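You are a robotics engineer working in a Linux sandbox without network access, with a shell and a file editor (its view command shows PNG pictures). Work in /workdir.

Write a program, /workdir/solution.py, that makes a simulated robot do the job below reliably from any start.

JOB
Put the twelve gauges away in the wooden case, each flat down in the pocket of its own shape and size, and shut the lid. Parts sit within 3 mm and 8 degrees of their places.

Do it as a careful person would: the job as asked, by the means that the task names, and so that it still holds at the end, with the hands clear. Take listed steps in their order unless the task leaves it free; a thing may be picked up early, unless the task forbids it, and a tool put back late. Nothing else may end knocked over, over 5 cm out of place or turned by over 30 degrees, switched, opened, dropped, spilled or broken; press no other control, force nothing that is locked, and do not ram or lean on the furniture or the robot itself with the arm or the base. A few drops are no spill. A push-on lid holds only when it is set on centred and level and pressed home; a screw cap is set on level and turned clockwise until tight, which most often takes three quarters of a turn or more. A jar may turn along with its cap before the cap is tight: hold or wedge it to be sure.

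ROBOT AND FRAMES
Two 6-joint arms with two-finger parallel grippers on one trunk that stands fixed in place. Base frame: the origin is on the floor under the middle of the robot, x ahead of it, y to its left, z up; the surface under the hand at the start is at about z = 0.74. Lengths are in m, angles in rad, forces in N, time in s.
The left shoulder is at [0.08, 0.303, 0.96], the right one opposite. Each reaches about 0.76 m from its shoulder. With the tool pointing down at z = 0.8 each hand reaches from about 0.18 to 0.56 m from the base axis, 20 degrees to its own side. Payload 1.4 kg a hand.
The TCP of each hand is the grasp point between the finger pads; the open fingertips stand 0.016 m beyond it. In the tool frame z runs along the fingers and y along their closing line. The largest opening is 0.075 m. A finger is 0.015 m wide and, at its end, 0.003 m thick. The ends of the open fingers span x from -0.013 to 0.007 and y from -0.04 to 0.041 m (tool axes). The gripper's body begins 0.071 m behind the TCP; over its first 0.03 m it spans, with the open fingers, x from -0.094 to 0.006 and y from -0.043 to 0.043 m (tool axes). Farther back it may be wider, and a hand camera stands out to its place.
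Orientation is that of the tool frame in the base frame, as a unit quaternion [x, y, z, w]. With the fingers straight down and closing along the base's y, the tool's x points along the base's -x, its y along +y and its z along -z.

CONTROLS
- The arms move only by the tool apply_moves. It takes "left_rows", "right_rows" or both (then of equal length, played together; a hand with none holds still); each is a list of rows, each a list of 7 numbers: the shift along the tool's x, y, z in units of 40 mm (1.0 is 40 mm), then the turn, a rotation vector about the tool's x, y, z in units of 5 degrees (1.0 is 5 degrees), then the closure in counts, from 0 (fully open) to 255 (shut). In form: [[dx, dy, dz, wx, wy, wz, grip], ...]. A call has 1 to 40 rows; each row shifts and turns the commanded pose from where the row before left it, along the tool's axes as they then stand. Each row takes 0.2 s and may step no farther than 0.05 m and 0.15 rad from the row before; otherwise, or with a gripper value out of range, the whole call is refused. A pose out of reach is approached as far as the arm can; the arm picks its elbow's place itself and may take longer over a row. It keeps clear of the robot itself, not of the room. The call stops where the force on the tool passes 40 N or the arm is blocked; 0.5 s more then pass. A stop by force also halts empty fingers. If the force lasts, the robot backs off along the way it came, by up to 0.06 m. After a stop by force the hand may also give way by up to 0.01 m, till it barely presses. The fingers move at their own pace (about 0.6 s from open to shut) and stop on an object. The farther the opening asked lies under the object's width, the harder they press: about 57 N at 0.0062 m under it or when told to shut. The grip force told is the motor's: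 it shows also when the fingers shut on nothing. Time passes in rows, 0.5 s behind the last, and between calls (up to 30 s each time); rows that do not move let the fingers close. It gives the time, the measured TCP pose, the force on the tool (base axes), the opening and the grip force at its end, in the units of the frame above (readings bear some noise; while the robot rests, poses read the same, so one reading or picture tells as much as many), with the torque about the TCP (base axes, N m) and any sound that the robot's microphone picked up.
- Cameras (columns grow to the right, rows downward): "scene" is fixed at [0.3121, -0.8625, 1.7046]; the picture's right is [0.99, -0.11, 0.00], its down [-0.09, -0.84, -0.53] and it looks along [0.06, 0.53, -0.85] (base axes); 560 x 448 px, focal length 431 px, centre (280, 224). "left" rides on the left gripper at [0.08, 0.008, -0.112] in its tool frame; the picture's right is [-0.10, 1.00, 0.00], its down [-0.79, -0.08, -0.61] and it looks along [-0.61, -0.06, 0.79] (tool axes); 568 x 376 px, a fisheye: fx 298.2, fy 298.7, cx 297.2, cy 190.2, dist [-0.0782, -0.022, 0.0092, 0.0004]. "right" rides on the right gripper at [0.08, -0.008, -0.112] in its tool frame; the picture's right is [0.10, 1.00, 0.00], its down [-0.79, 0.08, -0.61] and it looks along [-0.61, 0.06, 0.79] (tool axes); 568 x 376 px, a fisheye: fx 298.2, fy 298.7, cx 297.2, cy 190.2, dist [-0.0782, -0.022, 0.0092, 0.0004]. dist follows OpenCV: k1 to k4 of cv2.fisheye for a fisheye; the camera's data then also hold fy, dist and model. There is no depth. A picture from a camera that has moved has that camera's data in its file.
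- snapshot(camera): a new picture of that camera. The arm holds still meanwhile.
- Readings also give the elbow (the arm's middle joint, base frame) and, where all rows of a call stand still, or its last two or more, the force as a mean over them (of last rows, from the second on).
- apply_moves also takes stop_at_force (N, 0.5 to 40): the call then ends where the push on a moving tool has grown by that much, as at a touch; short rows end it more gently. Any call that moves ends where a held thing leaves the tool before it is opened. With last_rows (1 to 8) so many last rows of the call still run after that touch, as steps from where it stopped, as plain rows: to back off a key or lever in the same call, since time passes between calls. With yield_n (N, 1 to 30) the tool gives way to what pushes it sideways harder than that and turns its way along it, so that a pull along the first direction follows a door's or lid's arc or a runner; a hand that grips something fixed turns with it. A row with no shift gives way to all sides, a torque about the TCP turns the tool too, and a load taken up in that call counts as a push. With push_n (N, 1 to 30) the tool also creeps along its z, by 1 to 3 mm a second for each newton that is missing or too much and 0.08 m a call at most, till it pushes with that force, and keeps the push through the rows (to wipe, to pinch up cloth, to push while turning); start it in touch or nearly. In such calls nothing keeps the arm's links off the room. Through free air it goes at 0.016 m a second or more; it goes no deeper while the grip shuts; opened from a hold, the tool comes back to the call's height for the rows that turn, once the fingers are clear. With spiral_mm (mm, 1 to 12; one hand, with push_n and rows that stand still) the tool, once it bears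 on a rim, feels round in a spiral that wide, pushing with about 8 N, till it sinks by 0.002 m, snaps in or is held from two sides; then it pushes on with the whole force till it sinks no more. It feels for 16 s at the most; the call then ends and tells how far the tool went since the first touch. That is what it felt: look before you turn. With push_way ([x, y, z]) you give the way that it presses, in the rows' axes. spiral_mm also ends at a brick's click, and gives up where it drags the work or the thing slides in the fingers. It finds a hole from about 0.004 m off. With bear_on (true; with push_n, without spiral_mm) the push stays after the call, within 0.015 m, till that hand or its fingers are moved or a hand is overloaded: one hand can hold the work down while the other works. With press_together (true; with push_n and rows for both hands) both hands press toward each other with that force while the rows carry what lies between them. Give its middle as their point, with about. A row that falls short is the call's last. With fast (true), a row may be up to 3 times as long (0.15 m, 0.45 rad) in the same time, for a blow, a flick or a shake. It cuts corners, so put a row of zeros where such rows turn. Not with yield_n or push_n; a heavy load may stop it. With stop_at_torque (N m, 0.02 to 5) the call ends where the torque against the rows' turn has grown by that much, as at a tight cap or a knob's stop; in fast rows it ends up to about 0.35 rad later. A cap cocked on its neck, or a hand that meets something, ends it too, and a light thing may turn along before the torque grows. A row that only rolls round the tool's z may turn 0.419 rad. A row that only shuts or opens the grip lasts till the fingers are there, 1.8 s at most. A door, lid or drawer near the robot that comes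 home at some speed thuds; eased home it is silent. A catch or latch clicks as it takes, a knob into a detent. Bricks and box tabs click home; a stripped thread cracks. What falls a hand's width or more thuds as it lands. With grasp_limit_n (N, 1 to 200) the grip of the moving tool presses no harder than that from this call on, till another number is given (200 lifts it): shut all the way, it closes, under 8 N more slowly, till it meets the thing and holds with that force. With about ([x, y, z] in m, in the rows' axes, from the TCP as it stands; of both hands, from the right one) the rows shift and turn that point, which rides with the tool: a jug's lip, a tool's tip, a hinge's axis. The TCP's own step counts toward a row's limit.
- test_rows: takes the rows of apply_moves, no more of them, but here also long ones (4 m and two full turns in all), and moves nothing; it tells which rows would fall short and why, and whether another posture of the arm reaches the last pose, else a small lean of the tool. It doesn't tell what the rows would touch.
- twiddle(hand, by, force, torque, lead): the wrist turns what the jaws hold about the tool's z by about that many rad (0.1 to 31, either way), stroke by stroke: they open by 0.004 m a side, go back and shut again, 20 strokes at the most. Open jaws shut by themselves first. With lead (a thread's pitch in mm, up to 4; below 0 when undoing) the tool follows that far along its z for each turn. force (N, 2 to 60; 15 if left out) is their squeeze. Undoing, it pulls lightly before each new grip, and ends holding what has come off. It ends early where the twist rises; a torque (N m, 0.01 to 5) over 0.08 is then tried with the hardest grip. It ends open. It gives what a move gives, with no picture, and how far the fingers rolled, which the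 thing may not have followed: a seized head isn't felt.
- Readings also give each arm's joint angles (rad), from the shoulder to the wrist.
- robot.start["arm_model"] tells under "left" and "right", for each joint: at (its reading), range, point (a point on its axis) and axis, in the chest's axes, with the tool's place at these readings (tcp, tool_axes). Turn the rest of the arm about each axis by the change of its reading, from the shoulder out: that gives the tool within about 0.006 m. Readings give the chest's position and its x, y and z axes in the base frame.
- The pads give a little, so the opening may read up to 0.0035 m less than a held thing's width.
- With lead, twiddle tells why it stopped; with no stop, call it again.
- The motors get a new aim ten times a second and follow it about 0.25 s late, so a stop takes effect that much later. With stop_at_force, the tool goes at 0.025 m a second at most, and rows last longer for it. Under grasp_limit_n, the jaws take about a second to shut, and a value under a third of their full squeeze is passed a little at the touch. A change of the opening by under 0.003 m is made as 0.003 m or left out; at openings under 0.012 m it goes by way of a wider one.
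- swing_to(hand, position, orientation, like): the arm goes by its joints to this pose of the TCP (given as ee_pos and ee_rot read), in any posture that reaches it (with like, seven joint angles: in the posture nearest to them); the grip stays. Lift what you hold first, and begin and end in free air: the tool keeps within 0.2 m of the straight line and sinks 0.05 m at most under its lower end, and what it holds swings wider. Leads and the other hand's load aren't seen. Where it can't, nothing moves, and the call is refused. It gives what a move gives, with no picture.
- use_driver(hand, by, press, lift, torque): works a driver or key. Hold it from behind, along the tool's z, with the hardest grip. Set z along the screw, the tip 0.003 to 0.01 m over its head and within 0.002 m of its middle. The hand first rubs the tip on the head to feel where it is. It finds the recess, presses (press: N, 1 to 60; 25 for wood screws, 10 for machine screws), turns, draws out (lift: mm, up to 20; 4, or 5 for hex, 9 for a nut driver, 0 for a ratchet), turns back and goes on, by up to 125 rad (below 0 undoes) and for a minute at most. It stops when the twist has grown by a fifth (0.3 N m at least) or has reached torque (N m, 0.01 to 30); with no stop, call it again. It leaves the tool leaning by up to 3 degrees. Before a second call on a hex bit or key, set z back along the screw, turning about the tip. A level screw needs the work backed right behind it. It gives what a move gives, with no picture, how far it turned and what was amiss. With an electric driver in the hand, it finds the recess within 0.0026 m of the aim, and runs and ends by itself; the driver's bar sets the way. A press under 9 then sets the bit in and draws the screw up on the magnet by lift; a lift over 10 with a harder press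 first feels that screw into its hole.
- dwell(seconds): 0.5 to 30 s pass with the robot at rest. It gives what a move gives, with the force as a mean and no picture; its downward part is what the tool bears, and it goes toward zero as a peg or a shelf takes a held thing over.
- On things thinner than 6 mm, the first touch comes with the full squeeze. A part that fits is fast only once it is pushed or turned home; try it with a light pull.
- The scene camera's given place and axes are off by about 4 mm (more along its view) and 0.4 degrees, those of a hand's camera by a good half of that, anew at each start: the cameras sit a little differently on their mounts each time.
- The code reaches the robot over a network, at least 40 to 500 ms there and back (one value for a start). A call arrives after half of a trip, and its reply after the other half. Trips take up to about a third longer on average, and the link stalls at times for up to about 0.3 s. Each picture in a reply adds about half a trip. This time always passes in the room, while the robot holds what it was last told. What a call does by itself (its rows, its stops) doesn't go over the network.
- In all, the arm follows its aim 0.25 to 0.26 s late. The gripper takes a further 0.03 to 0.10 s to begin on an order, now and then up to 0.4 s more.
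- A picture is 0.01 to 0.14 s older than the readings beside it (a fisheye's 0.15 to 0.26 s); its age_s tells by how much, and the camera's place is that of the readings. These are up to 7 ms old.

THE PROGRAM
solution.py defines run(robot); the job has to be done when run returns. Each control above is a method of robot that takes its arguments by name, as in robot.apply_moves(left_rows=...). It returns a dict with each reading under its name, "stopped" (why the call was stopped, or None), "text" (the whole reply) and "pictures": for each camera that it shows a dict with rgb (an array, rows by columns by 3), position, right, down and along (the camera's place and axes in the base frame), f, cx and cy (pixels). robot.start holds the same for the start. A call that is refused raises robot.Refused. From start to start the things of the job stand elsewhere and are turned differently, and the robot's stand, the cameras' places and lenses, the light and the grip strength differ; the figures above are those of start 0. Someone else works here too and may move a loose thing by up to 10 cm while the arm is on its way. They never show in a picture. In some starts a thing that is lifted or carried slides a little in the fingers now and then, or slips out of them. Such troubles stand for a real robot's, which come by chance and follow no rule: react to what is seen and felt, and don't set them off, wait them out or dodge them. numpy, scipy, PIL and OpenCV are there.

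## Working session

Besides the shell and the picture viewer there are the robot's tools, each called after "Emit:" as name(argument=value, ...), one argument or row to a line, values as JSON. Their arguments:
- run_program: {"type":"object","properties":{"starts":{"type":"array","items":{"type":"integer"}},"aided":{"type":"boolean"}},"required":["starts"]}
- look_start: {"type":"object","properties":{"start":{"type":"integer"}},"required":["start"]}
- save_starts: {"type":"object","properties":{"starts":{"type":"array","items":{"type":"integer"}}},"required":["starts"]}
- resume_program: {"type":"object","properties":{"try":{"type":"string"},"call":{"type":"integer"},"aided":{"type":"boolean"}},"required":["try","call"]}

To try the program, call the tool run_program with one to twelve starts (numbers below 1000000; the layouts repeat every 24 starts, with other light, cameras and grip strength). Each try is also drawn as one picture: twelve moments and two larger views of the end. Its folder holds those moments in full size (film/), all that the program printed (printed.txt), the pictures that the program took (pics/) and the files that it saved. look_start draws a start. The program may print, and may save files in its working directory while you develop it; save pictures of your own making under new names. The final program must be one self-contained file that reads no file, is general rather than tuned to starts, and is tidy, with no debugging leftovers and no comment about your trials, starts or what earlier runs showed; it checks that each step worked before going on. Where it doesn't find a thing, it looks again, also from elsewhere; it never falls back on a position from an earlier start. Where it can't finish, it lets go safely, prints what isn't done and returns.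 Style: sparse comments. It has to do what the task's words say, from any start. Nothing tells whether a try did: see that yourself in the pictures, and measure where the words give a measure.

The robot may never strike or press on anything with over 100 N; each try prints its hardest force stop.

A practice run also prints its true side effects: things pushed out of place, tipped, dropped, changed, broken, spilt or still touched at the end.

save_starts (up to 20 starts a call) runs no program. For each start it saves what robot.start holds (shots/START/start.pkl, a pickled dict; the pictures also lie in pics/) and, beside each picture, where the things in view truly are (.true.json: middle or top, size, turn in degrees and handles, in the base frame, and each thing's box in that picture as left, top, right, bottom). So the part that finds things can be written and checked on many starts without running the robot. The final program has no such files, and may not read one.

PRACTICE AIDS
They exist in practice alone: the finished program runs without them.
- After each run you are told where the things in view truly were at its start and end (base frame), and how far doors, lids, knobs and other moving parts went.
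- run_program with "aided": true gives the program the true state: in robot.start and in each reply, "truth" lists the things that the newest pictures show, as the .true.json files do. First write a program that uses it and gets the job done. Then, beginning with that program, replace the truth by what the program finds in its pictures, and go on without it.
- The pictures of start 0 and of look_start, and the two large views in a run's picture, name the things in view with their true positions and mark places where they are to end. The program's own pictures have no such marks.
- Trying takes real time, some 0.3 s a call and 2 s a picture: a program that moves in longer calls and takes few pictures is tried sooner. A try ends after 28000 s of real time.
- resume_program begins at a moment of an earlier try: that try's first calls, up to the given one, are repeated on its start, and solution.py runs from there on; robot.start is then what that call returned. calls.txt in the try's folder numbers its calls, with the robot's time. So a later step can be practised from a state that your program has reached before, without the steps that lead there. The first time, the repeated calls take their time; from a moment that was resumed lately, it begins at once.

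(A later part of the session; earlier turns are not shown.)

```bash
cd /workdir && ls && wc -l src/* && cat src/i_job.py
```

```text
build.py
dev
dv.py
e1.py
e10.py
e2.py
e3.py
e4.py
e5.py
e6.py
e7.py
e8.py
e9.py
ed.py
final.py
gv.py
ld.py
lg.py
lib.py
lv.py
mock.out
mock.py
mon.sh
mont.py
o1
o2
pics
plot.py
pv.py
runs
seg.sh
shots
sid.py
solution.py
solution_018.py
src
src_ctx4
src_ctx6a
src_ctx7a
src_ctx8a
src_ctx8b
start0
t1.py
t10.py
t10lib.py
t11.py
t12.py
t13.py
t14.py
t15.py
t16.py
t17.py
t18.py
t19.py
t2.py
t20.py
t21.py
t22.py
t23.py
t24.py
t25.py
t26.py
t27.py
t28.py
t29.py
t3.py
t30.py
t31.py
t32.py
t33.py
t34.py
t35.py
t36.py
t37.py
t38.py
t39.py
t4.py
t40.py
t41.py
t42.py
t43.py
t44.py
t45.py
t46.py
t47.py
t48.py
t49.py
t5.py
t50.py
t51.py
t52.py
t53.py
t54.py
t55.py
t56.py
t57.py
t58.py
t6.py
t7.py
t8.py
t9.py
tv.py
v
   202 src/a_geometry.py
   160 src/b_kinematics.py
   113 src/c_belief.py
   358 src/d_vision.py
   158 src/d_vision2.py
   381 src/e_scene.py
   237 src/f_arm.py
   411 src/g_handling.py
   262 src/h_case.py
   317 src/i_job.py
  2599 total
# ---------------------------------------------------------------- the job

EASY, HARD = 5.0, 7.0
REGRASP = 2.5
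# A fit on a useless picture can end in a numerical error, and is then tried again like any other step.
MISHAPS = (Trouble, ValueError, IndexError, cv2.error)


class Job:
    def __init__(self, robot):
        self.scene = Scene(robot)
        self.hands = Hands(self.scene)
        self.lid, self.slider = Lid(self.hands), Slider(self.hands)
        self.failures = dict.fromkeys(GAUGES, 0)
        self.order = GAUGES

    @property
    def home(self):
        return self.scene.belief.pose("room")

    def near_home(self):
        off = inv(self.home) @ self.scene.case
        return norm(off[:2, 3]) < 0.033 and abs(yaw_of(off)) < 0.33

    def begin(self):
        """Find the case, if need be with the hands raised and turned to other parts of the table."""
        scene, cameras = self.scene, ("scene", *SIDES)
        pictures = [scene.develop(camera, scene.robot.start["pictures"][camera]) for camera in cameras]
        for arm in self.hands.arms:
            arm.hold_here()
        swings = [0.0, 0.6, -0.5]
        while not scene.find_case(pictures):
            if not swings:
                raise Trouble("the case is not to be seen")
            swing = swings.pop(0) * np.eye(6)[0]
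            for arm in self.hands.arms:
                arm.follow([PARKED[arm.side] + arm.side * swing], 0.5)
            pictures = [scene.snap(camera) for camera in cameras]
        scene.track_lid(pictures[0], 0.3)
        for picture in pictures:
            scene.survey(picture)

    def pocket_cost(self, gauge, case, solids):
        return min(pocket_costs(arm, gauge, case, solids, 2).min() for arm in self.hands.arms)

    def fetch_cost(self, gauge, solids):
        pose = self.scene.lying[gauge]
        return min(grasp_costs(arm, gauge, pose, solids, thinning=2).min() for arm in self.hands.arms)

    def within_reach(self, case, limit, gauges, hemmed_in=()):
        """Whether the pockets of these gauges can be filled; one that cannot goes to the front of the list."""
        opened, shut = (self.scene.solids(self.scene.unseated, case, angle) for angle in (LID_OPEN, 0.0))
        for gauge in gauges:
            if self.pocket_cost(gauge, case, opened) > limit:
                gauges.sort(key=lambda other: other is not gauge)
                return False
        return all(any(self.fetch_cost(gauge, solids) < limit for solids in (shut, opened)) for gauge in hemmed_in)

    def hemmed_in(self):
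        """The gauges that cannot be taken unless the case makes room."""
        scene = self.scene
        return [gauge for gauge in scene.unseated if gauge in scene.lying
                and not self.within_reach(scene.case, HARD, [], [gauge])
                and self.fetch_cost(gauge, scene.solids(GAUGES)[3:]) < EASY]

    def working_place(self):
        """The nearest pose of the case at which the hands reach all that is left to do."""
        scene, needs = self.scene, (self.scene.unseated, self.hemmed_in())
        if self.within_reach(scene.case, HARD, *needs):
            return scene.case
        x, y, turn = grid(np.arange(-10, 3) * 0.02, np.arange(-8, 9) * 0.035, np.arange(-7, 8) * 0.2)
        poses = shift(x, y, 0) @ scene.case @ rot(2, turn)
        poses = poses[inset(scene.table, carry(poses, corners(*CASE_BOX))).min(-1) > 0]
        for thing in scene.lying.keys() & {REST, *needs[1]}:
            poses = poses[gap_to_case(poses, thing, scene.lying[thing]) > 0.015]
        for pose in poses[np.argsort(displacement(poses, scene.case))[:1200]]:
            if self.within_reach(shift(0.015, 0, 0) @ pose, HARD, *needs) and self.within_reach(pose, EASY, *needs):
                return pose
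        return scene.case

    def sweep(self, place):
        return [solid for share in np.linspace(0, 1, 2 + int(displacement(self.scene.case, place) / 0.06))
                for solid in case_solids(halfway(self.scene.case, place, share), LID_OPEN)[:2]]

    def in_the_way(self, gauge, place):
        """Whether a gauge has to be moved before the case stands open at its working place."""
        scene = self.scene
        middle = (scene.lying[gauge] @ up(0.012))[:3, 3]
        if displacement(scene.case, place) > 0.015:
            if min(solid.distance(middle) for solid in self.sweep(place)) < gauge.radius + 0.03:
                return True
        solids = scene.solids(scene.unseated, place, LID_OPEN)
        cost = self.fetch_cost(gauge, solids)
        return cost > EASY and cost > self.fetch_cost(gauge, solids[3:]) + 2

    def spots(self, gauge, place):
        """Free places on the table, those handy for both arms first."""
        scene = self.scene
        points = raised(FLOOR[::4, ::4][scene.covered[::4, ::4] > 0.25], TABLE + 0.012)
        solids = scene.solids([gauge]) + self.sweep(place) + ([] if self.near_home() else self.sweep(self.home))
        gaps = [solid.distance(points) for solid in solids] + [inset(scene.table, points) + 0.015]
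        room = np.min(gaps, 0) - gauge.radius
        reach = norm(np.abs(points[:, :2]) - shoulder(1)[:2])
        handy = norm(points[:, :2] - [0.33, 0]) - np.minimum(room, 0.07) + RANDOM.uniform(0, 0.35, len(points))
        order = [index for index in np.argsort(handy) if room[index] > 0.035 and 0.15 < reach[index] < 0.6]
        if not order:
            raise Trouble(f"there is no place to set the {gauge.name} down")
        return flat(*points[order, :2].T, TABLE, RANDOM.uniform(0, 2 * np.pi, len(order)))[:120]

    def route(self, gauge, start, place, solids, stopover=False):
        """Cheapest way into the pocket: its cost, the arm and kind of grasp, and where to set down first, if at all.

        `start` holds the cost of beginning with each arm and kind of grasp."""
        scene, arms = self.scene, self.hands.arms
        later = scene.solids([gauge], place, LID_OPEN)
        last = np.array([pocket_costs(arm, gauge, place, later, 2).min(0) for arm in arms])
        last += self.failures[gauge] * RANDOM.uniform(0, 2, last.shape)
        options = [((start + last + 99 * stopover), None)]
        spots, costs = [], []
        for spot in self.spots(gauge, place) if options[0][0].min() > start.min() + last.min() + REGRASP else ():
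            spots.append(spot)
            costs.append([grasp_costs(arm, gauge, spot, solids + later[:3], thinning=2).min(0) for arm in arms])
            table = np.array(costs)
            onward = (table + last).min((1, 2), keepdims=True) + REGRASP
            onward = np.minimum(onward, (table + (table + onward).min(0)).min((1, 2), keepdims=True) + REGRASP)
            options[1:] = zip(start + table + onward, spots)
            least = min(totals.min() for totals, _ in options)
            if least < start.min() + last.min() + REGRASP + 0.15 * len(spots):
                break
        totals, spot = min(options, key=lambda option: option[0].min())
        side, kind = np.unravel_index(totals.argmin(), totals.shape)
        return totals.min(), arms[side], kind, spot

    def transfer(self, gauges, place, stopover=False):
        """Take the first gauge that is easy to take, or else the easiest, one step toward its pocket."""
        scene, hands, options = self.scene, self.hands, []
        for gauge in sorted(gauges, key=lambda gauge: (self.failures[gauge] - 3 * (gauge in scene.fallen)) // 2):
            if scene.lying[gauge][2, 2] < 0.6 and self.failures[gauge] < 8:
                self.failures[gauge] += 1
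                hands.turn_over(gauge, self.spots(gauge, place))
                return True
            solids = scene.solids([gauge])
            start = np.array([grasp_costs(arm, gauge, scene.lying[gauge], solids).min(0) for arm in hands.arms])
            crowding = start.min() - min(self.fetch_cost(gauge, scene.solids(scene.unseated)), 99)
            start += self.failures[gauge] * RANDOM.uniform(0, 2, start.shape)
            if crowding < 99 and self.failures[gauge] < 8:
                cost, *how = self.route(gauge, start, place, solids, stopover)
                if cost < 99:
                    options.append((crowding, gauge, *how, cost))
                    if crowding < 1.5:
                        break
        if not options:
            return False
        _, gauge, arm, kind, spot, cost = min(options, key=lambda option: option[0])
        log('==', gauge.name, arm.name, 'tilt', '%.0f' % np.degrees(np.arcsin(grasps(gauge)[0][0, kind, 2, 0]) * -(gauge.shape != 'ball')), 'cost %.1f' % cost, None if spot is None else spot[:2, 3] * 1e3, report(scene))
        self.failures[gauge] += 1
        hands.pick(arm, gauge, kind)
        if spot is None:
            hands.insert()
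        else:
            hands.set_down(spot)
        self.failures[gauge] -= 1
        return True

    def clear_the_way(self, offset):
        """Take gauges from behind the lid and from where the case is to go."""
        scene = self.scene

        def awkward():
            return [gauge for gauge in scene.unseated
                    if gauge in scene.fallen or gauge in scene.lying and self.in_the_way(gauge, self.home @ offset)]

        def behind_lid(gauge):
            now, shut = (self.fetch_cost(gauge, scene.solids(scene.unseated, lid_angle=a)) for a in (None, 0.0))
            return now > max(EASY, shut + 1.5)

        for _ in range(3):
            self.transfer(list(scene.fallen), self.home @ offset, stopover=True)
        if not {*scene.lying, *scene.lost}.issuperset(scene.unseated) or any(map(behind_lid, awkward())):
            self.lid.swing(0.0, 0.1)
            self.hands.search()
        for _ in GAUGES:
            if not self.transfer(awkward(), self.home @ offset, stopover=True):
                break
        self.lid.swing(LID_OPEN, 0.1)

    def prepare(self):
        """Bring every gauge and every pocket within reach, with the lid open."""
        scene = self.scene
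        self.hands.search()
        offset, needs = inv(self.home) @ self.working_place(), (scene.unseated, self.hemmed_in())
        log('== prepare', to_vector(offset)[[0, 1, 5]] * 1e3, report(scene))
        self.clear_the_way(offset)
        if displacement(scene.case, self.home @ offset) > 0.015:
            for _ in range(6):
                self.slider.stroke(self.home @ offset)
                if (displacement(scene.case, self.home @ offset) < 0.012
                        or self.within_reach(shift(0.005, 0, 0) @ scene.case, EASY, *needs)):
                    break
            self.clear_the_way(inv(self.home) @ scene.case)
        self.order = sorted(scene.unseated, key=self.urgency, reverse=True)

    def crowded_costs(self, gauge, case):
        """How hard it is for each arm to fill a pocket once the others are full."""
        solids = self.scene.solids(GAUGES, case)
        solids += [Solid(case @ other.seat, other.box, other.round) for other in GAUGES if other is not gauge]
        return np.array([min(pocket_costs(arm, gauge, case, solids, 2).min(), 12) for arm in self.hands.arms])

    def urgency(self, gauge):
        case, solids = self.scene.case, self.scene.solids(self.scene.unseated)
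        now = np.array([min(pocket_costs(arm, gauge, case, solids, 2).min(), 12) for arm in self.hands.arms])
        later = self.crowded_costs(gauge, case)
        return 3 * later.min() - 2.5 * now.min() + np.sum(later - now)

    def recover(self):
        """Get back to empty hands that are clear of everything."""
        scene, hands, gauge = self.scene, self.hands, self.scene.held
        if gauge and hands.arm.opening < 0.015:
            scene.held = None
            scene.lose(gauge, hands.arm.pose[:3, 3])
        if not scene.held:
            hands.back_off()
            return
        hands.arm.slide(up(0.015) @ hands.arm.pose)
        start, spot = np.full((2, grasps(gauge)[1].shape[1]), np.inf), None
        if hands.kind is not None:
            start[hands.arms.index(hands.arm), hands.kind] = 0
            spot = self.route(gauge, start, scene.case, scene.solids(), stopover=True)[3]
        if spot is None:
            hands.unload(self.spots(gauge, scene.case))
        else:
            hands.set_down(spot)

    def attempt(self, step, tries):
        """Repeat a step until it goes through, tidying up after each mishap."""
        for _ in range(tries):
            try:
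                return step()
            except MISHAPS as trouble:
                log('TROUBLE', where(trouble))
                for _ in range(4):
                    try:
                        self.recover()
                        break
                    except MISHAPS as trouble:
                        log('TROUBLE', where(trouble))
                if self.scene.held:
                    raise

    def stow(self, gauges):
        scene = self.scene
        for _ in range(40 * (scene.lid_angle > 1.4)):
            if not set(scene.lying).issuperset(scene.unseated):
                self.hands.search()
            due = [gauge for gauge in dict.fromkeys([*gauges, *scene.fallen]) if gauge in scene.lying]
            if not self.transfer(due, scene.case):
                return

    def slide_home(self):
        self.hands.search()
        self.clear_the_way(np.eye(4))
        for _ in range(6):
            if not self.near_home():
                self.slider.stroke(self.home)

    def fill(self):
        """Fill the far pockets while the case is drawn near, and the others once it is back in its place."""
        self.attempt(self.prepare, 12)
        if not self.near_home():
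            far = [gauge for gauge in self.order if self.crowded_costs(gauge, self.home).min() > HARD - 1]
            log('== far', [gauge.name for gauge in far])
            self.attempt(lambda: self.stow(far), 12)
            self.attempt(self.slide_home, 5)
        self.attempt(lambda: self.stow(self.order), 20)

    def work(self):
        scene = self.scene
        self.begin()
        for _ in range(3):
            if scene.unseated:
                self.fill()
                scene.covered[:] *= 0.4
        if not any(scene.level(gauge.middle(pose)) > TABLE for gauge, pose in scene.fallen.items()):
            self.attempt(lambda: self.lid.swing(0.0, 0.04), 5)
            self.attempt(lambda: self.lid.swing(0.0, 0.04, may_fall=True), 5)
        self.attempt(self.hands.park, 3)

    def give_up(self):
        """Lower what is still held onto whatever is under it, and take the hand away."""
        scene, arm = self.scene, self.hands.arm
        if scene.held:
            place = scene.belief.pose("gauge")[:3, 3]
            with contextlib.suppress(Trouble):
                arm.slide(up(scene.level(place) - place[2]) @ arm.pose, 0.1)
            self.hands.let_go()
            self.hands.park()

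    def left_undone(self):
        scene = self.scene
        undone = [f"the {gauge.name} is not in its pocket" for gauge in scene.unseated]
        if scene.lid_angle > 0.04:
            undone.append("the lid is not shut")
        if not self.near_home():
            undone.append("the case is not back in its place")
        return undone


def run(robot):
    job = Job(robot)
    try:
        job.work()
    except (*MISHAPS, robot.Refused) as trouble:
        print("Giving up:", trouble)
        with contextlib.suppress(*MISHAPS, robot.Refused):
            job.give_up()
    undone = job.left_undone()
    print("Not done: " + "; ".join(undone) if undone else "All twelve gauges are in their pockets and the lid is shut.")
```

```bash
cd /workdir && cat src/e_scene.py
```

```text
# ---------------------------------------------------------------- what is where

@dataclass(eq=False)
class Find:
    """Something on the table, with the evidence for each gauge that it may be."""
    votes: dict
    poses: dict
    weight: float = 0.0
    sharpest: float = 0.0

    @property
    def best(self):
        return max(self.votes, key=self.votes.get)

    @property
    def place(self):
        return self.poses[self.best][:3, 3]

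    def add(self, matches, weight):
        for match in {match.gauge: match for match in reversed(matches)}.values():
            self.votes[match.gauge] = self.votes.get(match.gauge, 0) + weight * match.score
            if weight > 0.7 * self.sharpest or match.gauge not in self.poses:
                self.poses[match.gauge] = match.pose
        self.weight += weight
        self.sharpest = max(0.8 * self.sharpest, weight)


class Scene:
    def __init__(self, robot):
        self.robot = robot
        self.belief = Belief()
        self.arms = {name: Arm(robot, name, self.belief) for name in SIDES}
        self.mounts, self.finger_fits = {}, dict.fromkeys(SIDES, 0)
        self.finds, self.lying, self.certain, self.seated, self.held = [], {}, set(), set(), None
        self.lost, self.fallen = {}, {}
        self.table_votes, self.covered = np.zeros((2, *FLOOR.shape[:2]))
        self.table, self.open_view = None, {}
        pictures = robot.start["pictures"]
        self.belief.put("scene camera", camera_pose(pictures["scene"]), [0.003, 0.003, 0.006, 0.005, 0.005, 0.005])
        for name, arm in self.arms.items():
            self.mounts[name] = inv(forward(arm.side, arm.reading)) @ camera_pose(pictures[name])
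            self.belief.put(arm.camera, self.mounts[name], [0.0014, 0.0014, 0.0028, 0.004, 0.004, 0.004], name)
        for name in ("case", "room"):
            self.belief.put(name, np.eye(4), np.zeros(6))
        self.belief.put("lid", lid_frame(LID_OPEN), [0, 0, 0, 0.04, 0, 0], "case")

    @property
    def case(self):
        return self.belief.pose("case")

    @property
    def lid_angle(self):
        lid = self.belief.value["lid"]
        return np.arctan2(lid[1, 2], lid[1, 1])

    @property
    def unseated(self):
        return [gauge for gauge in GAUGES if gauge not in self.seated]

    def poses(self, case):
        return self.lying | {gauge: case @ gauge.seat for gauge in GAUGES if gauge in self.seated}

    def solids(self, but=(), case=None, lid_angle=None):
        """The obstacles as they are, or as they would be with the case or its lid moved."""
        case = self.case if case is None else case
        lowered = up(INSERT * any(gauge in self.fallen for gauge in but)) @ case
        return [*case_solids(lowered, self.lid_angle if lid_angle is None else lid_angle), self.walls()] + [
            Solid(pose, gauge.box, gauge.round) for gauge, pose in self.poses(case).items() if gauge not in but]

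    def gauge_hulls(self, but=()):
        poses = self.poses(self.case) | ({self.held: self.belief.pose("gauge")} if self.held else {})
        return [carry(pose, gauge_hull(gauge)) for gauge, pose in poses.items() if gauge not in but]

    def lid_hulls(self):
        return list(carry(self.belief.pose("lid"), np.array(lid_hulls())))

    def case_hulls(self):
        tiles = [corners((x - 0.055, y - 0.0525, -0.032), (x + 0.055, y + 0.0525, 0))
                 for x in (-0.11, 0, 0.11) for y in (-0.0525, 0.0525)]
        return list(carry(self.case, np.array(tiles))) + self.lid_hulls()

    def snap(self, camera):
        if camera in self.arms:
            self.arms[camera].settle()
        return self.develop(camera, self.robot.snapshot(camera=camera)["pictures"][camera])

    def develop(self, camera, data):
        picture = Picture(camera + " camera", data)
        hulls = []
        for name, arm in self.arms.items():
            if name == camera:
                self.belief.read(name, inverse(arm.side, picture.pose @ inv(self.mounts[name])))
                if arm.opening > WIDE - 0.0005 and self.finger_fits[name] < 2:
                    self.track_fingers(picture, arm)
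                hulls += [carry(arm.pose, part) for part in hand_hulls(arm.side, arm.opening)]
            else:
                hulls += [at + size * BALL for at, size in zip(*arm_balls(arm.side, arm.q, arm.opening))]
        if camera == "scene":
            hulls += [solid.corners() for solid in TRUNK]
        picture.pose = self.belief.pose(picture.camera)
        picture.clear = picture.without(hulls)
        picture.balance()
        if camera in self.arms and (camera not in self.open_view or self.arms[camera].opening > WIDE - 0.002):
            self.open_view[camera] = copy.copy(picture)
        return picture

    def expect(self, picture, name):
        T, H = self.belief.relative(name, picture.camera)
        return T, H @ self.belief.P @ H.T

    def calibrated(self, picture):
        return np.trace(self.expect(picture, "case")[1][3:, 3:]) < 0.03 ** 2

    def accept(self, picture, name, fit, slack=np.zeros((6, 6))):
        H = self.belief.relative(name, picture.camera)[1]
        room = self.belief.pose("room")
        self.belief.correct(fit.root @ H, fit.evidence, np.eye(6) + fit.root @ slack @ fit.root.T)
        picture.pose = self.belief.pose(picture.camera)
        drift = self.belief.pose("room") @ inv(room)
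        for poses in [self.lying, self.fallen] + [find.poses for find in self.finds]:
            poses.update({gauge: drift @ pose for gauge, pose in poses.items()})

    def track_fingers(self, picture, arm):
        edges = open_hand_edges(arm.side)
        fit = fit_edges(picture, picture.clear, lambda eye: edges, *self.expect(picture, arm.name), (18, 10, 6, 3, 2))
        if fit.share > 0.8:
            self.accept(picture, arm.name, fit)
            self.finger_fits[arm.name] += 1

    def fit_case(self, picture, doubt=np.zeros(6)):
        T, prior = self.expect(picture, "case")
        prior = prior + np.diag(doubt ** 2)
        mask = picture.without(self.gauge_hulls() + self.lid_hulls())
        fit = fit_edges(picture, mask, case_edges, T, prior, (8, 4, 2.5, 2))
        if fit.share < 0.7 and fit.visible > 30:
            votes = felt_votes(picture, picture.clear)
            count = 16 if doubt.any() else 4
            firsts = np.random.default_rng(0).multivariate_normal(np.zeros(6), prior, count)
            for first in firsts * np.minimum(np.c_[:count] / 2, 1):
                rough = fit_felt(picture, votes, T, prior, first)
                again = fit_edges(picture, picture.clear, case_edges, T, prior, (8, 6, 4, 2.5, 2), rough)
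                fit = max(fit, again, key=lambda f: f.matched * f.share)
                if fit.share > 0.7:
                    break
        return fit

    def track_case(self, picture):
        fit = self.fit_case(picture)
        good = fit.matched > 35 and fit.share > 0.5
        if not good and fit.visible > 150:
            fit = self.fit_case(picture, on_table(0.04, 0.15))
            good = fit.matched > 100 and fit.share > 0.55
            self.belief.loosen("case", on_table(0.04, 0.15) * good)
        if good:
            self.accept(picture, "case", fit)
        return good

    def find_case(self, pictures):
        guess = guess_case(sum(seen_from_above(p, felt_votes(p, p.clear), RIM) for p in pictures))
        scores = []
        for pose in (guess, guess @ rot(2, np.pi)):
            self.belief.put("case", pose, on_table(0.03, 0.15))
            scores.append(sum(self.fit_case(picture).matched for picture in pictures))
        self.belief.put("case", guess @ rot(2, np.pi * np.argmax(scores)), on_table(0.03, 0.15))
        self.belief.put("room", np.eye(4), np.zeros(6), "case")
        self.belief.attach("room", None)
        return any([self.track_case(picture) for picture in pictures])

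    def track_lid(self, picture, doubt=0.0):
        """Measure the lid's angle, which may have changed by up to `doubt`."""
        T, prior = self.expect(picture, "lid")
        count, angle = int(30 + 300 * min(doubt, 0.8)), self.lid_angle
        firsts = 1.3 * RANDOM.multivariate_normal(np.zeros(6), prior, count)
        firsts[:, 3] += angle - np.linspace(max(angle - doubt, 0), min(angle + doubt, LID_OPEN), count)
        prior[3, 3] += doubt ** 2
        model = functools.partial(lid_edges, (inv(self.case @ lid_frame(0)) @ picture.pose)[:3, 3])
        fit = functools.partial(fit_edges, picture, picture.clear, model, T, prior)

        def merit(found):
            overswing = max(abs(angle - found.deviation[3] - LID_OPEN / 2) - LID_OPEN / 2 - 0.02, 0)
            surprise = found.deviation @ np.linalg.solve(prior + 1e-12 * np.eye(6), found.deviation)
            return found.score - 500 * overswing - 2 * surprise

        rough = sorted((fit((6,), first) for first in firsts), key=merit)
        best = max((fit((4, 2.5, 2), first) for first in [np.zeros(6)] + [f.deviation for f in rough[-8:]]), key=merit)
        good = best.matched > 25 and best.share > 0.35
        if good:
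            self.belief.loosen("lid", [0, 0, 0, doubt, 0, 0])
            self.accept(picture, "lid", best, np.diag(np.square([0.001] * 3 + [0.006] * 3)))
        return good

    def level(self, point):
        """The height of what a thing at this place lies on."""
        if inset(rectangle(0.33, 0.21), carry(inv(self.case), point[None])[0]) < 0:
            return TABLE
        return RIM + (INSERT if self.lid_angle > 0.3 else LID_BOX[1][2])

    def gauge_fitter(self, picture, gauge, pose):
        eye, level = picture.pose[:3, 3], self.level(gauge.middle(pose))
        hulls = self.gauge_hulls([gauge, REST]) + (self.case_hulls() if level == TABLE else self.lid_hulls())
        mask = picture.without([hull for hull in hulls if norm(hull - eye).min() < norm(pose[:3, 3] - eye)
                                and hull[:, 2].max() > pose[2, 3] + 0.005 and not self.held])
        sunk = level + 0.001 if TABLE < level > pose[2, 3] + 0.003 else 0
        return functools.partial(fit_edges, picture, mask, functools.partial(edges_above, gauge, pose, sunk),
                                 inv(picture.pose) @ pose)

    def track_gauge(self, picture, gauge):
        """Fit a gauge where it is expected or, failing that, some strides away."""
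        pose, prior = self.belief.pose("gauge"), self.expect(picture, "gauge")[1]
        fit = self.gauge_fitter(picture, gauge, pose)
        best, doubt = fit(prior, (5, 3, 2, 1.5)), 0
        strides, steps, lead = np.c_[0.0045 * pose[:2, :3], np.zeros((2, 3))], grid(range(-2, 3), range(-2, 3)), 0.15
        if self.held:
            strides, steps, lead = np.array([[*-0.004 * pose[2, :3], 0, 0, 0]]), grid(range(4)), 0.3
        if best.share < 1 - lead:
            wider = 4 * strides.T @ strides
            firsts = np.column_stack(steps) @ strides
            rough = sorted((fit(prior + wider, (6,), first) for first in firsts), key=by_score)
            far = max((fit(prior + wider, (4, 2, 1.5), f.deviation) for f in rough[-5:]), key=by_score)
            if far.share > best.share + lead and far.score > best.score:
                best, doubt = far, wider
        good = best.share > 0.5 and best.matched > 5
        if good:
            self.belief.loosen("gauge", doubt)
            sight = (inv(pose) @ picture.pose)[:3, 3]
            slack = np.diag(np.square([0.0002] * 3 + [0.025, 0.025, 0.012]))
            slack[:3, :3] += 0.02 ** 2 * np.outer(sight, sight)
            self.accept(picture, "gauge", best, slack)
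        return good

    def sits_in_pocket(self, picture, gauge):
        self.belief.put("gauge", gauge.seat, on_table(0.001, 0.02 * (not gauge.round), 0.0004), "case")
        prior = self.expect(picture, "gauge")[1]
        fit = self.gauge_fitter(picture, gauge, self.case @ gauge.seat)(prior, (5, 3, 2, 1.5))
        log('  SITS', gauge.name, '%.2f %d' % (fit.share, fit.visible), fit.deviation * 1e3, true_offset(gauge, gauge.seat))
        return fit.share > 0.52

    def leeway(self, gauge, pose):
        """Covariance of a lying gauge's pose; on the open table it lies flat."""
        beside_case = Solid(self.case, CASE_BOX).distance(gauge.middle(pose)) < gauge.radius
        free = beside_case or self.level(gauge.middle(pose)) > TABLE
        rise = 0.005 if free else 0.003 * (gauge.shape == "ball" and pose[2, 3] > TABLE + 0.004)
        spin = 0.1 * (not gauge.round or pose[2, 2] < 0.5)
        turns = np.array([0.15 * free, 0.15 * free, spin]) * (gauge.shape != "ball")
        root = adjoint(inv(pose) @ shift(*gauge.middle(pose))) * [0.004, 0.004, rise, *turns]
        return root @ root.T

    def seek(self, picture, gauge, spot):
        """Look around a spot for a dropped gauge, which may lie anyhow."""
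        hulls = self.gauge_hulls([gauge]) + self.lid_hulls() * int(self.lid_angle > 0.3)
        finishes = finish_maps(picture).clip(0, 0.3) - felt_map(picture)
        evidence = gauge_evidence(picture, picture.without(hulls), finishes)
        start = shift(*spot[:2], self.level(spot))
        near_case = Solid(self.case, CASE_BOX).distance(start[:3, 3]) < 0.06
        reach = int(min(0.11 * picture.focal[0] / norm((picture.pose - start)[:3, 3]), 135))
        loose = np.float32([(layer + cv2.dilate(layer, disc(3))) / 2 + 0.15 * (layer != 0) for layer in evidence])
        matches = [match_gauge(picture, loose, gauge, start @ pose, reach) for pose in attitudes(gauge, near_case)]
        found = []
        for match in sorted(matches, key=by_score)[-20:]:
            middle = gauge.middle(match.pose)
            moved = picture.ground(picture.pixels(middle[None])[0], middle[2] - start[2, 3] + self.level(middle))
            pose = match_gauge(picture, loose, gauge, shift(*moved - middle) @ match.pose, 5).pose
            fit = self.gauge_fitter(picture, gauge, pose)(2 * self.leeway(gauge, pose), (7, 5, 3, 2, 1.5))
            match = match_gauge(picture, evidence, gauge, pose @ from_vector(fit.deviation), 1)
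            match.score *= 1 + 0.15 * (match.pose[2, 2] > 0.99)
            log('    seek %.2f %.2f %.5f' % (fit.share, match.share, match.score), match.pose[2, :3], gauge.middle(match.pose) * 1e3)
            if fit.share > 0.55 and match.share > 0.28:
                found.append(match)
        return max(found, key=by_score).pose if found else None

    def adopt(self, gauge, pose):
        """Take note of how a dropped gauge has been found to lie."""
        self.forget(gauge, pose[:3, 3])
        off = inv(self.case @ gauge.seat) @ pose
        turn = wrap(yaw_of(off), 2 * np.pi / gauge.turns) * (not gauge.round)
        if norm(off[:2, 3]) < 0.003 and off[2, 3] < 0.004 and off[2, 2] > 0.995 and abs(turn) < 0.1:
            self.seated.add(gauge)
        elif pose[2, 2] > 0.995 and pose[2, 3] < TABLE + 0.004:
            self.remember(gauge, flat(*pose[:2, 3], TABLE, yaw_of(pose)))
        else:
            self.lying[gauge] = self.fallen[gauge] = pose
            self.certain.add(gauge)

    def lose(self, gauge, place):
        self.forget(gauge, place)
        self.seated.discard(gauge)
        self.lost[gauge] = place
        self.distrust(place, 1.0 if gauge.round else 0.3)

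    def look(self, camera):
        picture = self.snap(camera)
        self.track_case(picture)
        if self.held and self.belief.parent["gauge"] == camera:
            self.belief.loosen("gauge", [0.0003, 0.0003, 0.0005] + [0.003] * 3)
            self.track_gauge(picture, self.held)
        return picture

    def map_table(self, picture, mask):
        smooth = cv2.blur(picture.rgb, (3, 3))
        votes = np.where(is_table(smooth), smooth[..., 2] > 0.7 * TABLE_COLOUR[2], -0.7) * mask
        eye = picture.pose[:3, 3]
        steep = norm(FLOOR - eye[:2]) < 2 * (eye[2] - TABLE)
        self.table_votes += seen_from_above(picture, votes.astype(np.float32), TABLE) * steep
        region = cv2.morphologyEx((self.table_votes > 0.3).astype(np.uint8), cv2.MORPH_OPEN, disc(3))
        labels = cv2.connectedComponents(region)[1]
        beside_case = labels[(norm(FLOOR - self.case[:2, 3]) < 0.25) & (labels > 0)]
        if len(beside_case):
            hull = cv2.convexHull(FLOOR[np.isin(labels, beside_case)].astype(np.float32))
            self.table = cv2.approxPolyDP(hull, 0.005, True)[:, 0].astype(float)

    def walls(self):
        """Walls may stand just beyond the table and the robot's own space."""
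        around = [pose[:2, 3] + polygon(0.06, 6) for pose in self.lying.values()]
        floor = np.vstack([self.table, corners((-0.25, -0.42), (0.35, 0.42)), *around]).astype(np.float32)
        return Walls(widened(cv2.convexHull(floor)[:, 0].astype(float), 0.06))

    def survey(self, picture):
        """Bring the list of things on the table up to date with a picture."""
        picture.pose = self.belief.pose(picture.camera)
        if not self.calibrated(picture):
            return
        mask = picture.without(self.case_hulls() + self.gauge_hulls(self.lying.keys() - self.fallen.keys()))
        self.map_table(picture, mask)
        quality = view_quality(picture, mask, FLOOR.reshape(-1, 2))
        self.covered = np.maximum(self.covered, quality.reshape(self.covered.shape))
        busy = (picture.edges[0] > 0.9) & mask
        rows, columns = np.nonzero(busy)
        self.finds = [find for find in self.finds if not seen_bare(picture, mask, busy, find)]
        busy[rows, columns] = inset(self.table, picture.ground(np.c_[columns, rows], TABLE)) > 0.012
        wanted = [gauge for gauge in (*GAUGES, REST) if gauge not in {*self.seated, *self.fallen, self.held}]
        for matches in recognise(picture, gauge_evidence(picture, mask, finish_maps(picture)), busy, wanted):
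            best = matches[0]
            near = [find for find in self.finds if (find.best is REST) == (best.gauge is REST)
                    and norm(find.place[:2] - best.pose[:2, 3]) < max(0.024, best.gauge.radius)]
            if not near:
                self.finds.append(Find({}, {}))
            elif best.gauge is REST and best.share < 0.6:
                continue
            shape = silhouette(picture, best.gauge, best.pose)
            visible = mask[shape].sum() / (shape.sum() + 1)
            weight = best.share * visible ** 4 / max(norm((picture.pose - best.pose)[:3, 3]), 0.15) * picture.focal[0]
            (near or self.finds)[-1].add(matches, weight / 1000)
        self.name_finds(wanted)

    def name_finds(self, wanted):
        votes = np.array([[find.votes.get(gauge, 0) / (find.weight + 0.1) for gauge in wanted] for find in self.finds])
        self.lying, self.certain = dict(self.fallen), set(self.fallen)
        for row, column in zip(*linear_sum_assignment(votes.reshape(-1, len(wanted)), True)):
            if votes[row, column] > 0.7 * votes[row].max():
                self.lying[wanted[column]] = self.finds[row].poses[wanted[column]]
                if self.finds[row].weight > 0.35:
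                    self.certain.add(wanted[column])

    def remember(self, gauge, pose):
        self.finds.append(Find({gauge: 1.0}, {gauge: pose}, 1.0))
        self.lying[gauge] = pose
        self.certain.add(gauge)

    def forget(self, gauge, place):
        self.finds = [find for find in self.finds if find.best is REST or norm((find.place - place)[:2]) > 0.024]
        for known in (self.lying, self.fallen, self.lost):
            known.pop(gauge, None)
        self.certain.discard(gauge)

    def distrust(self, place, radius):
        self.covered[norm(FLOOR - place[:2]) < radius] = 0


def view_quality(picture, mask, spots):
    """From 0 to 1: how well a gauge at each spot on the table would show."""
    points = raised(spots, TABLE + 0.012)
    sight = picture.pose[:3, 3] - points
    scale = picture.focal[0] / norm(sight)
    u, v = np.clip(picture.pixels(points), 0, np.array(mask.shape[::-1]) - 1).astype(int).T
    room = cv2.distanceTransform(mask, cv2.DIST_L2, 3)[v, u] / scale
    return np.clip(room / 0.015 - 0.6, 0, 1) * np.clip(scale * unit(sight)[:, 2] / 700, 0, 1)


def seen_bare(picture, mask, busy, find):
    shape = cv2.dilate(silhouette(picture, find.best, find.poses[find.best]).astype(np.uint8), disc(3)) > 0
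    return shape.sum() > 250 and mask[shape].mean() > 0.85 and busy[shape].sum() < 0.5 * np.sqrt(shape.sum())
```

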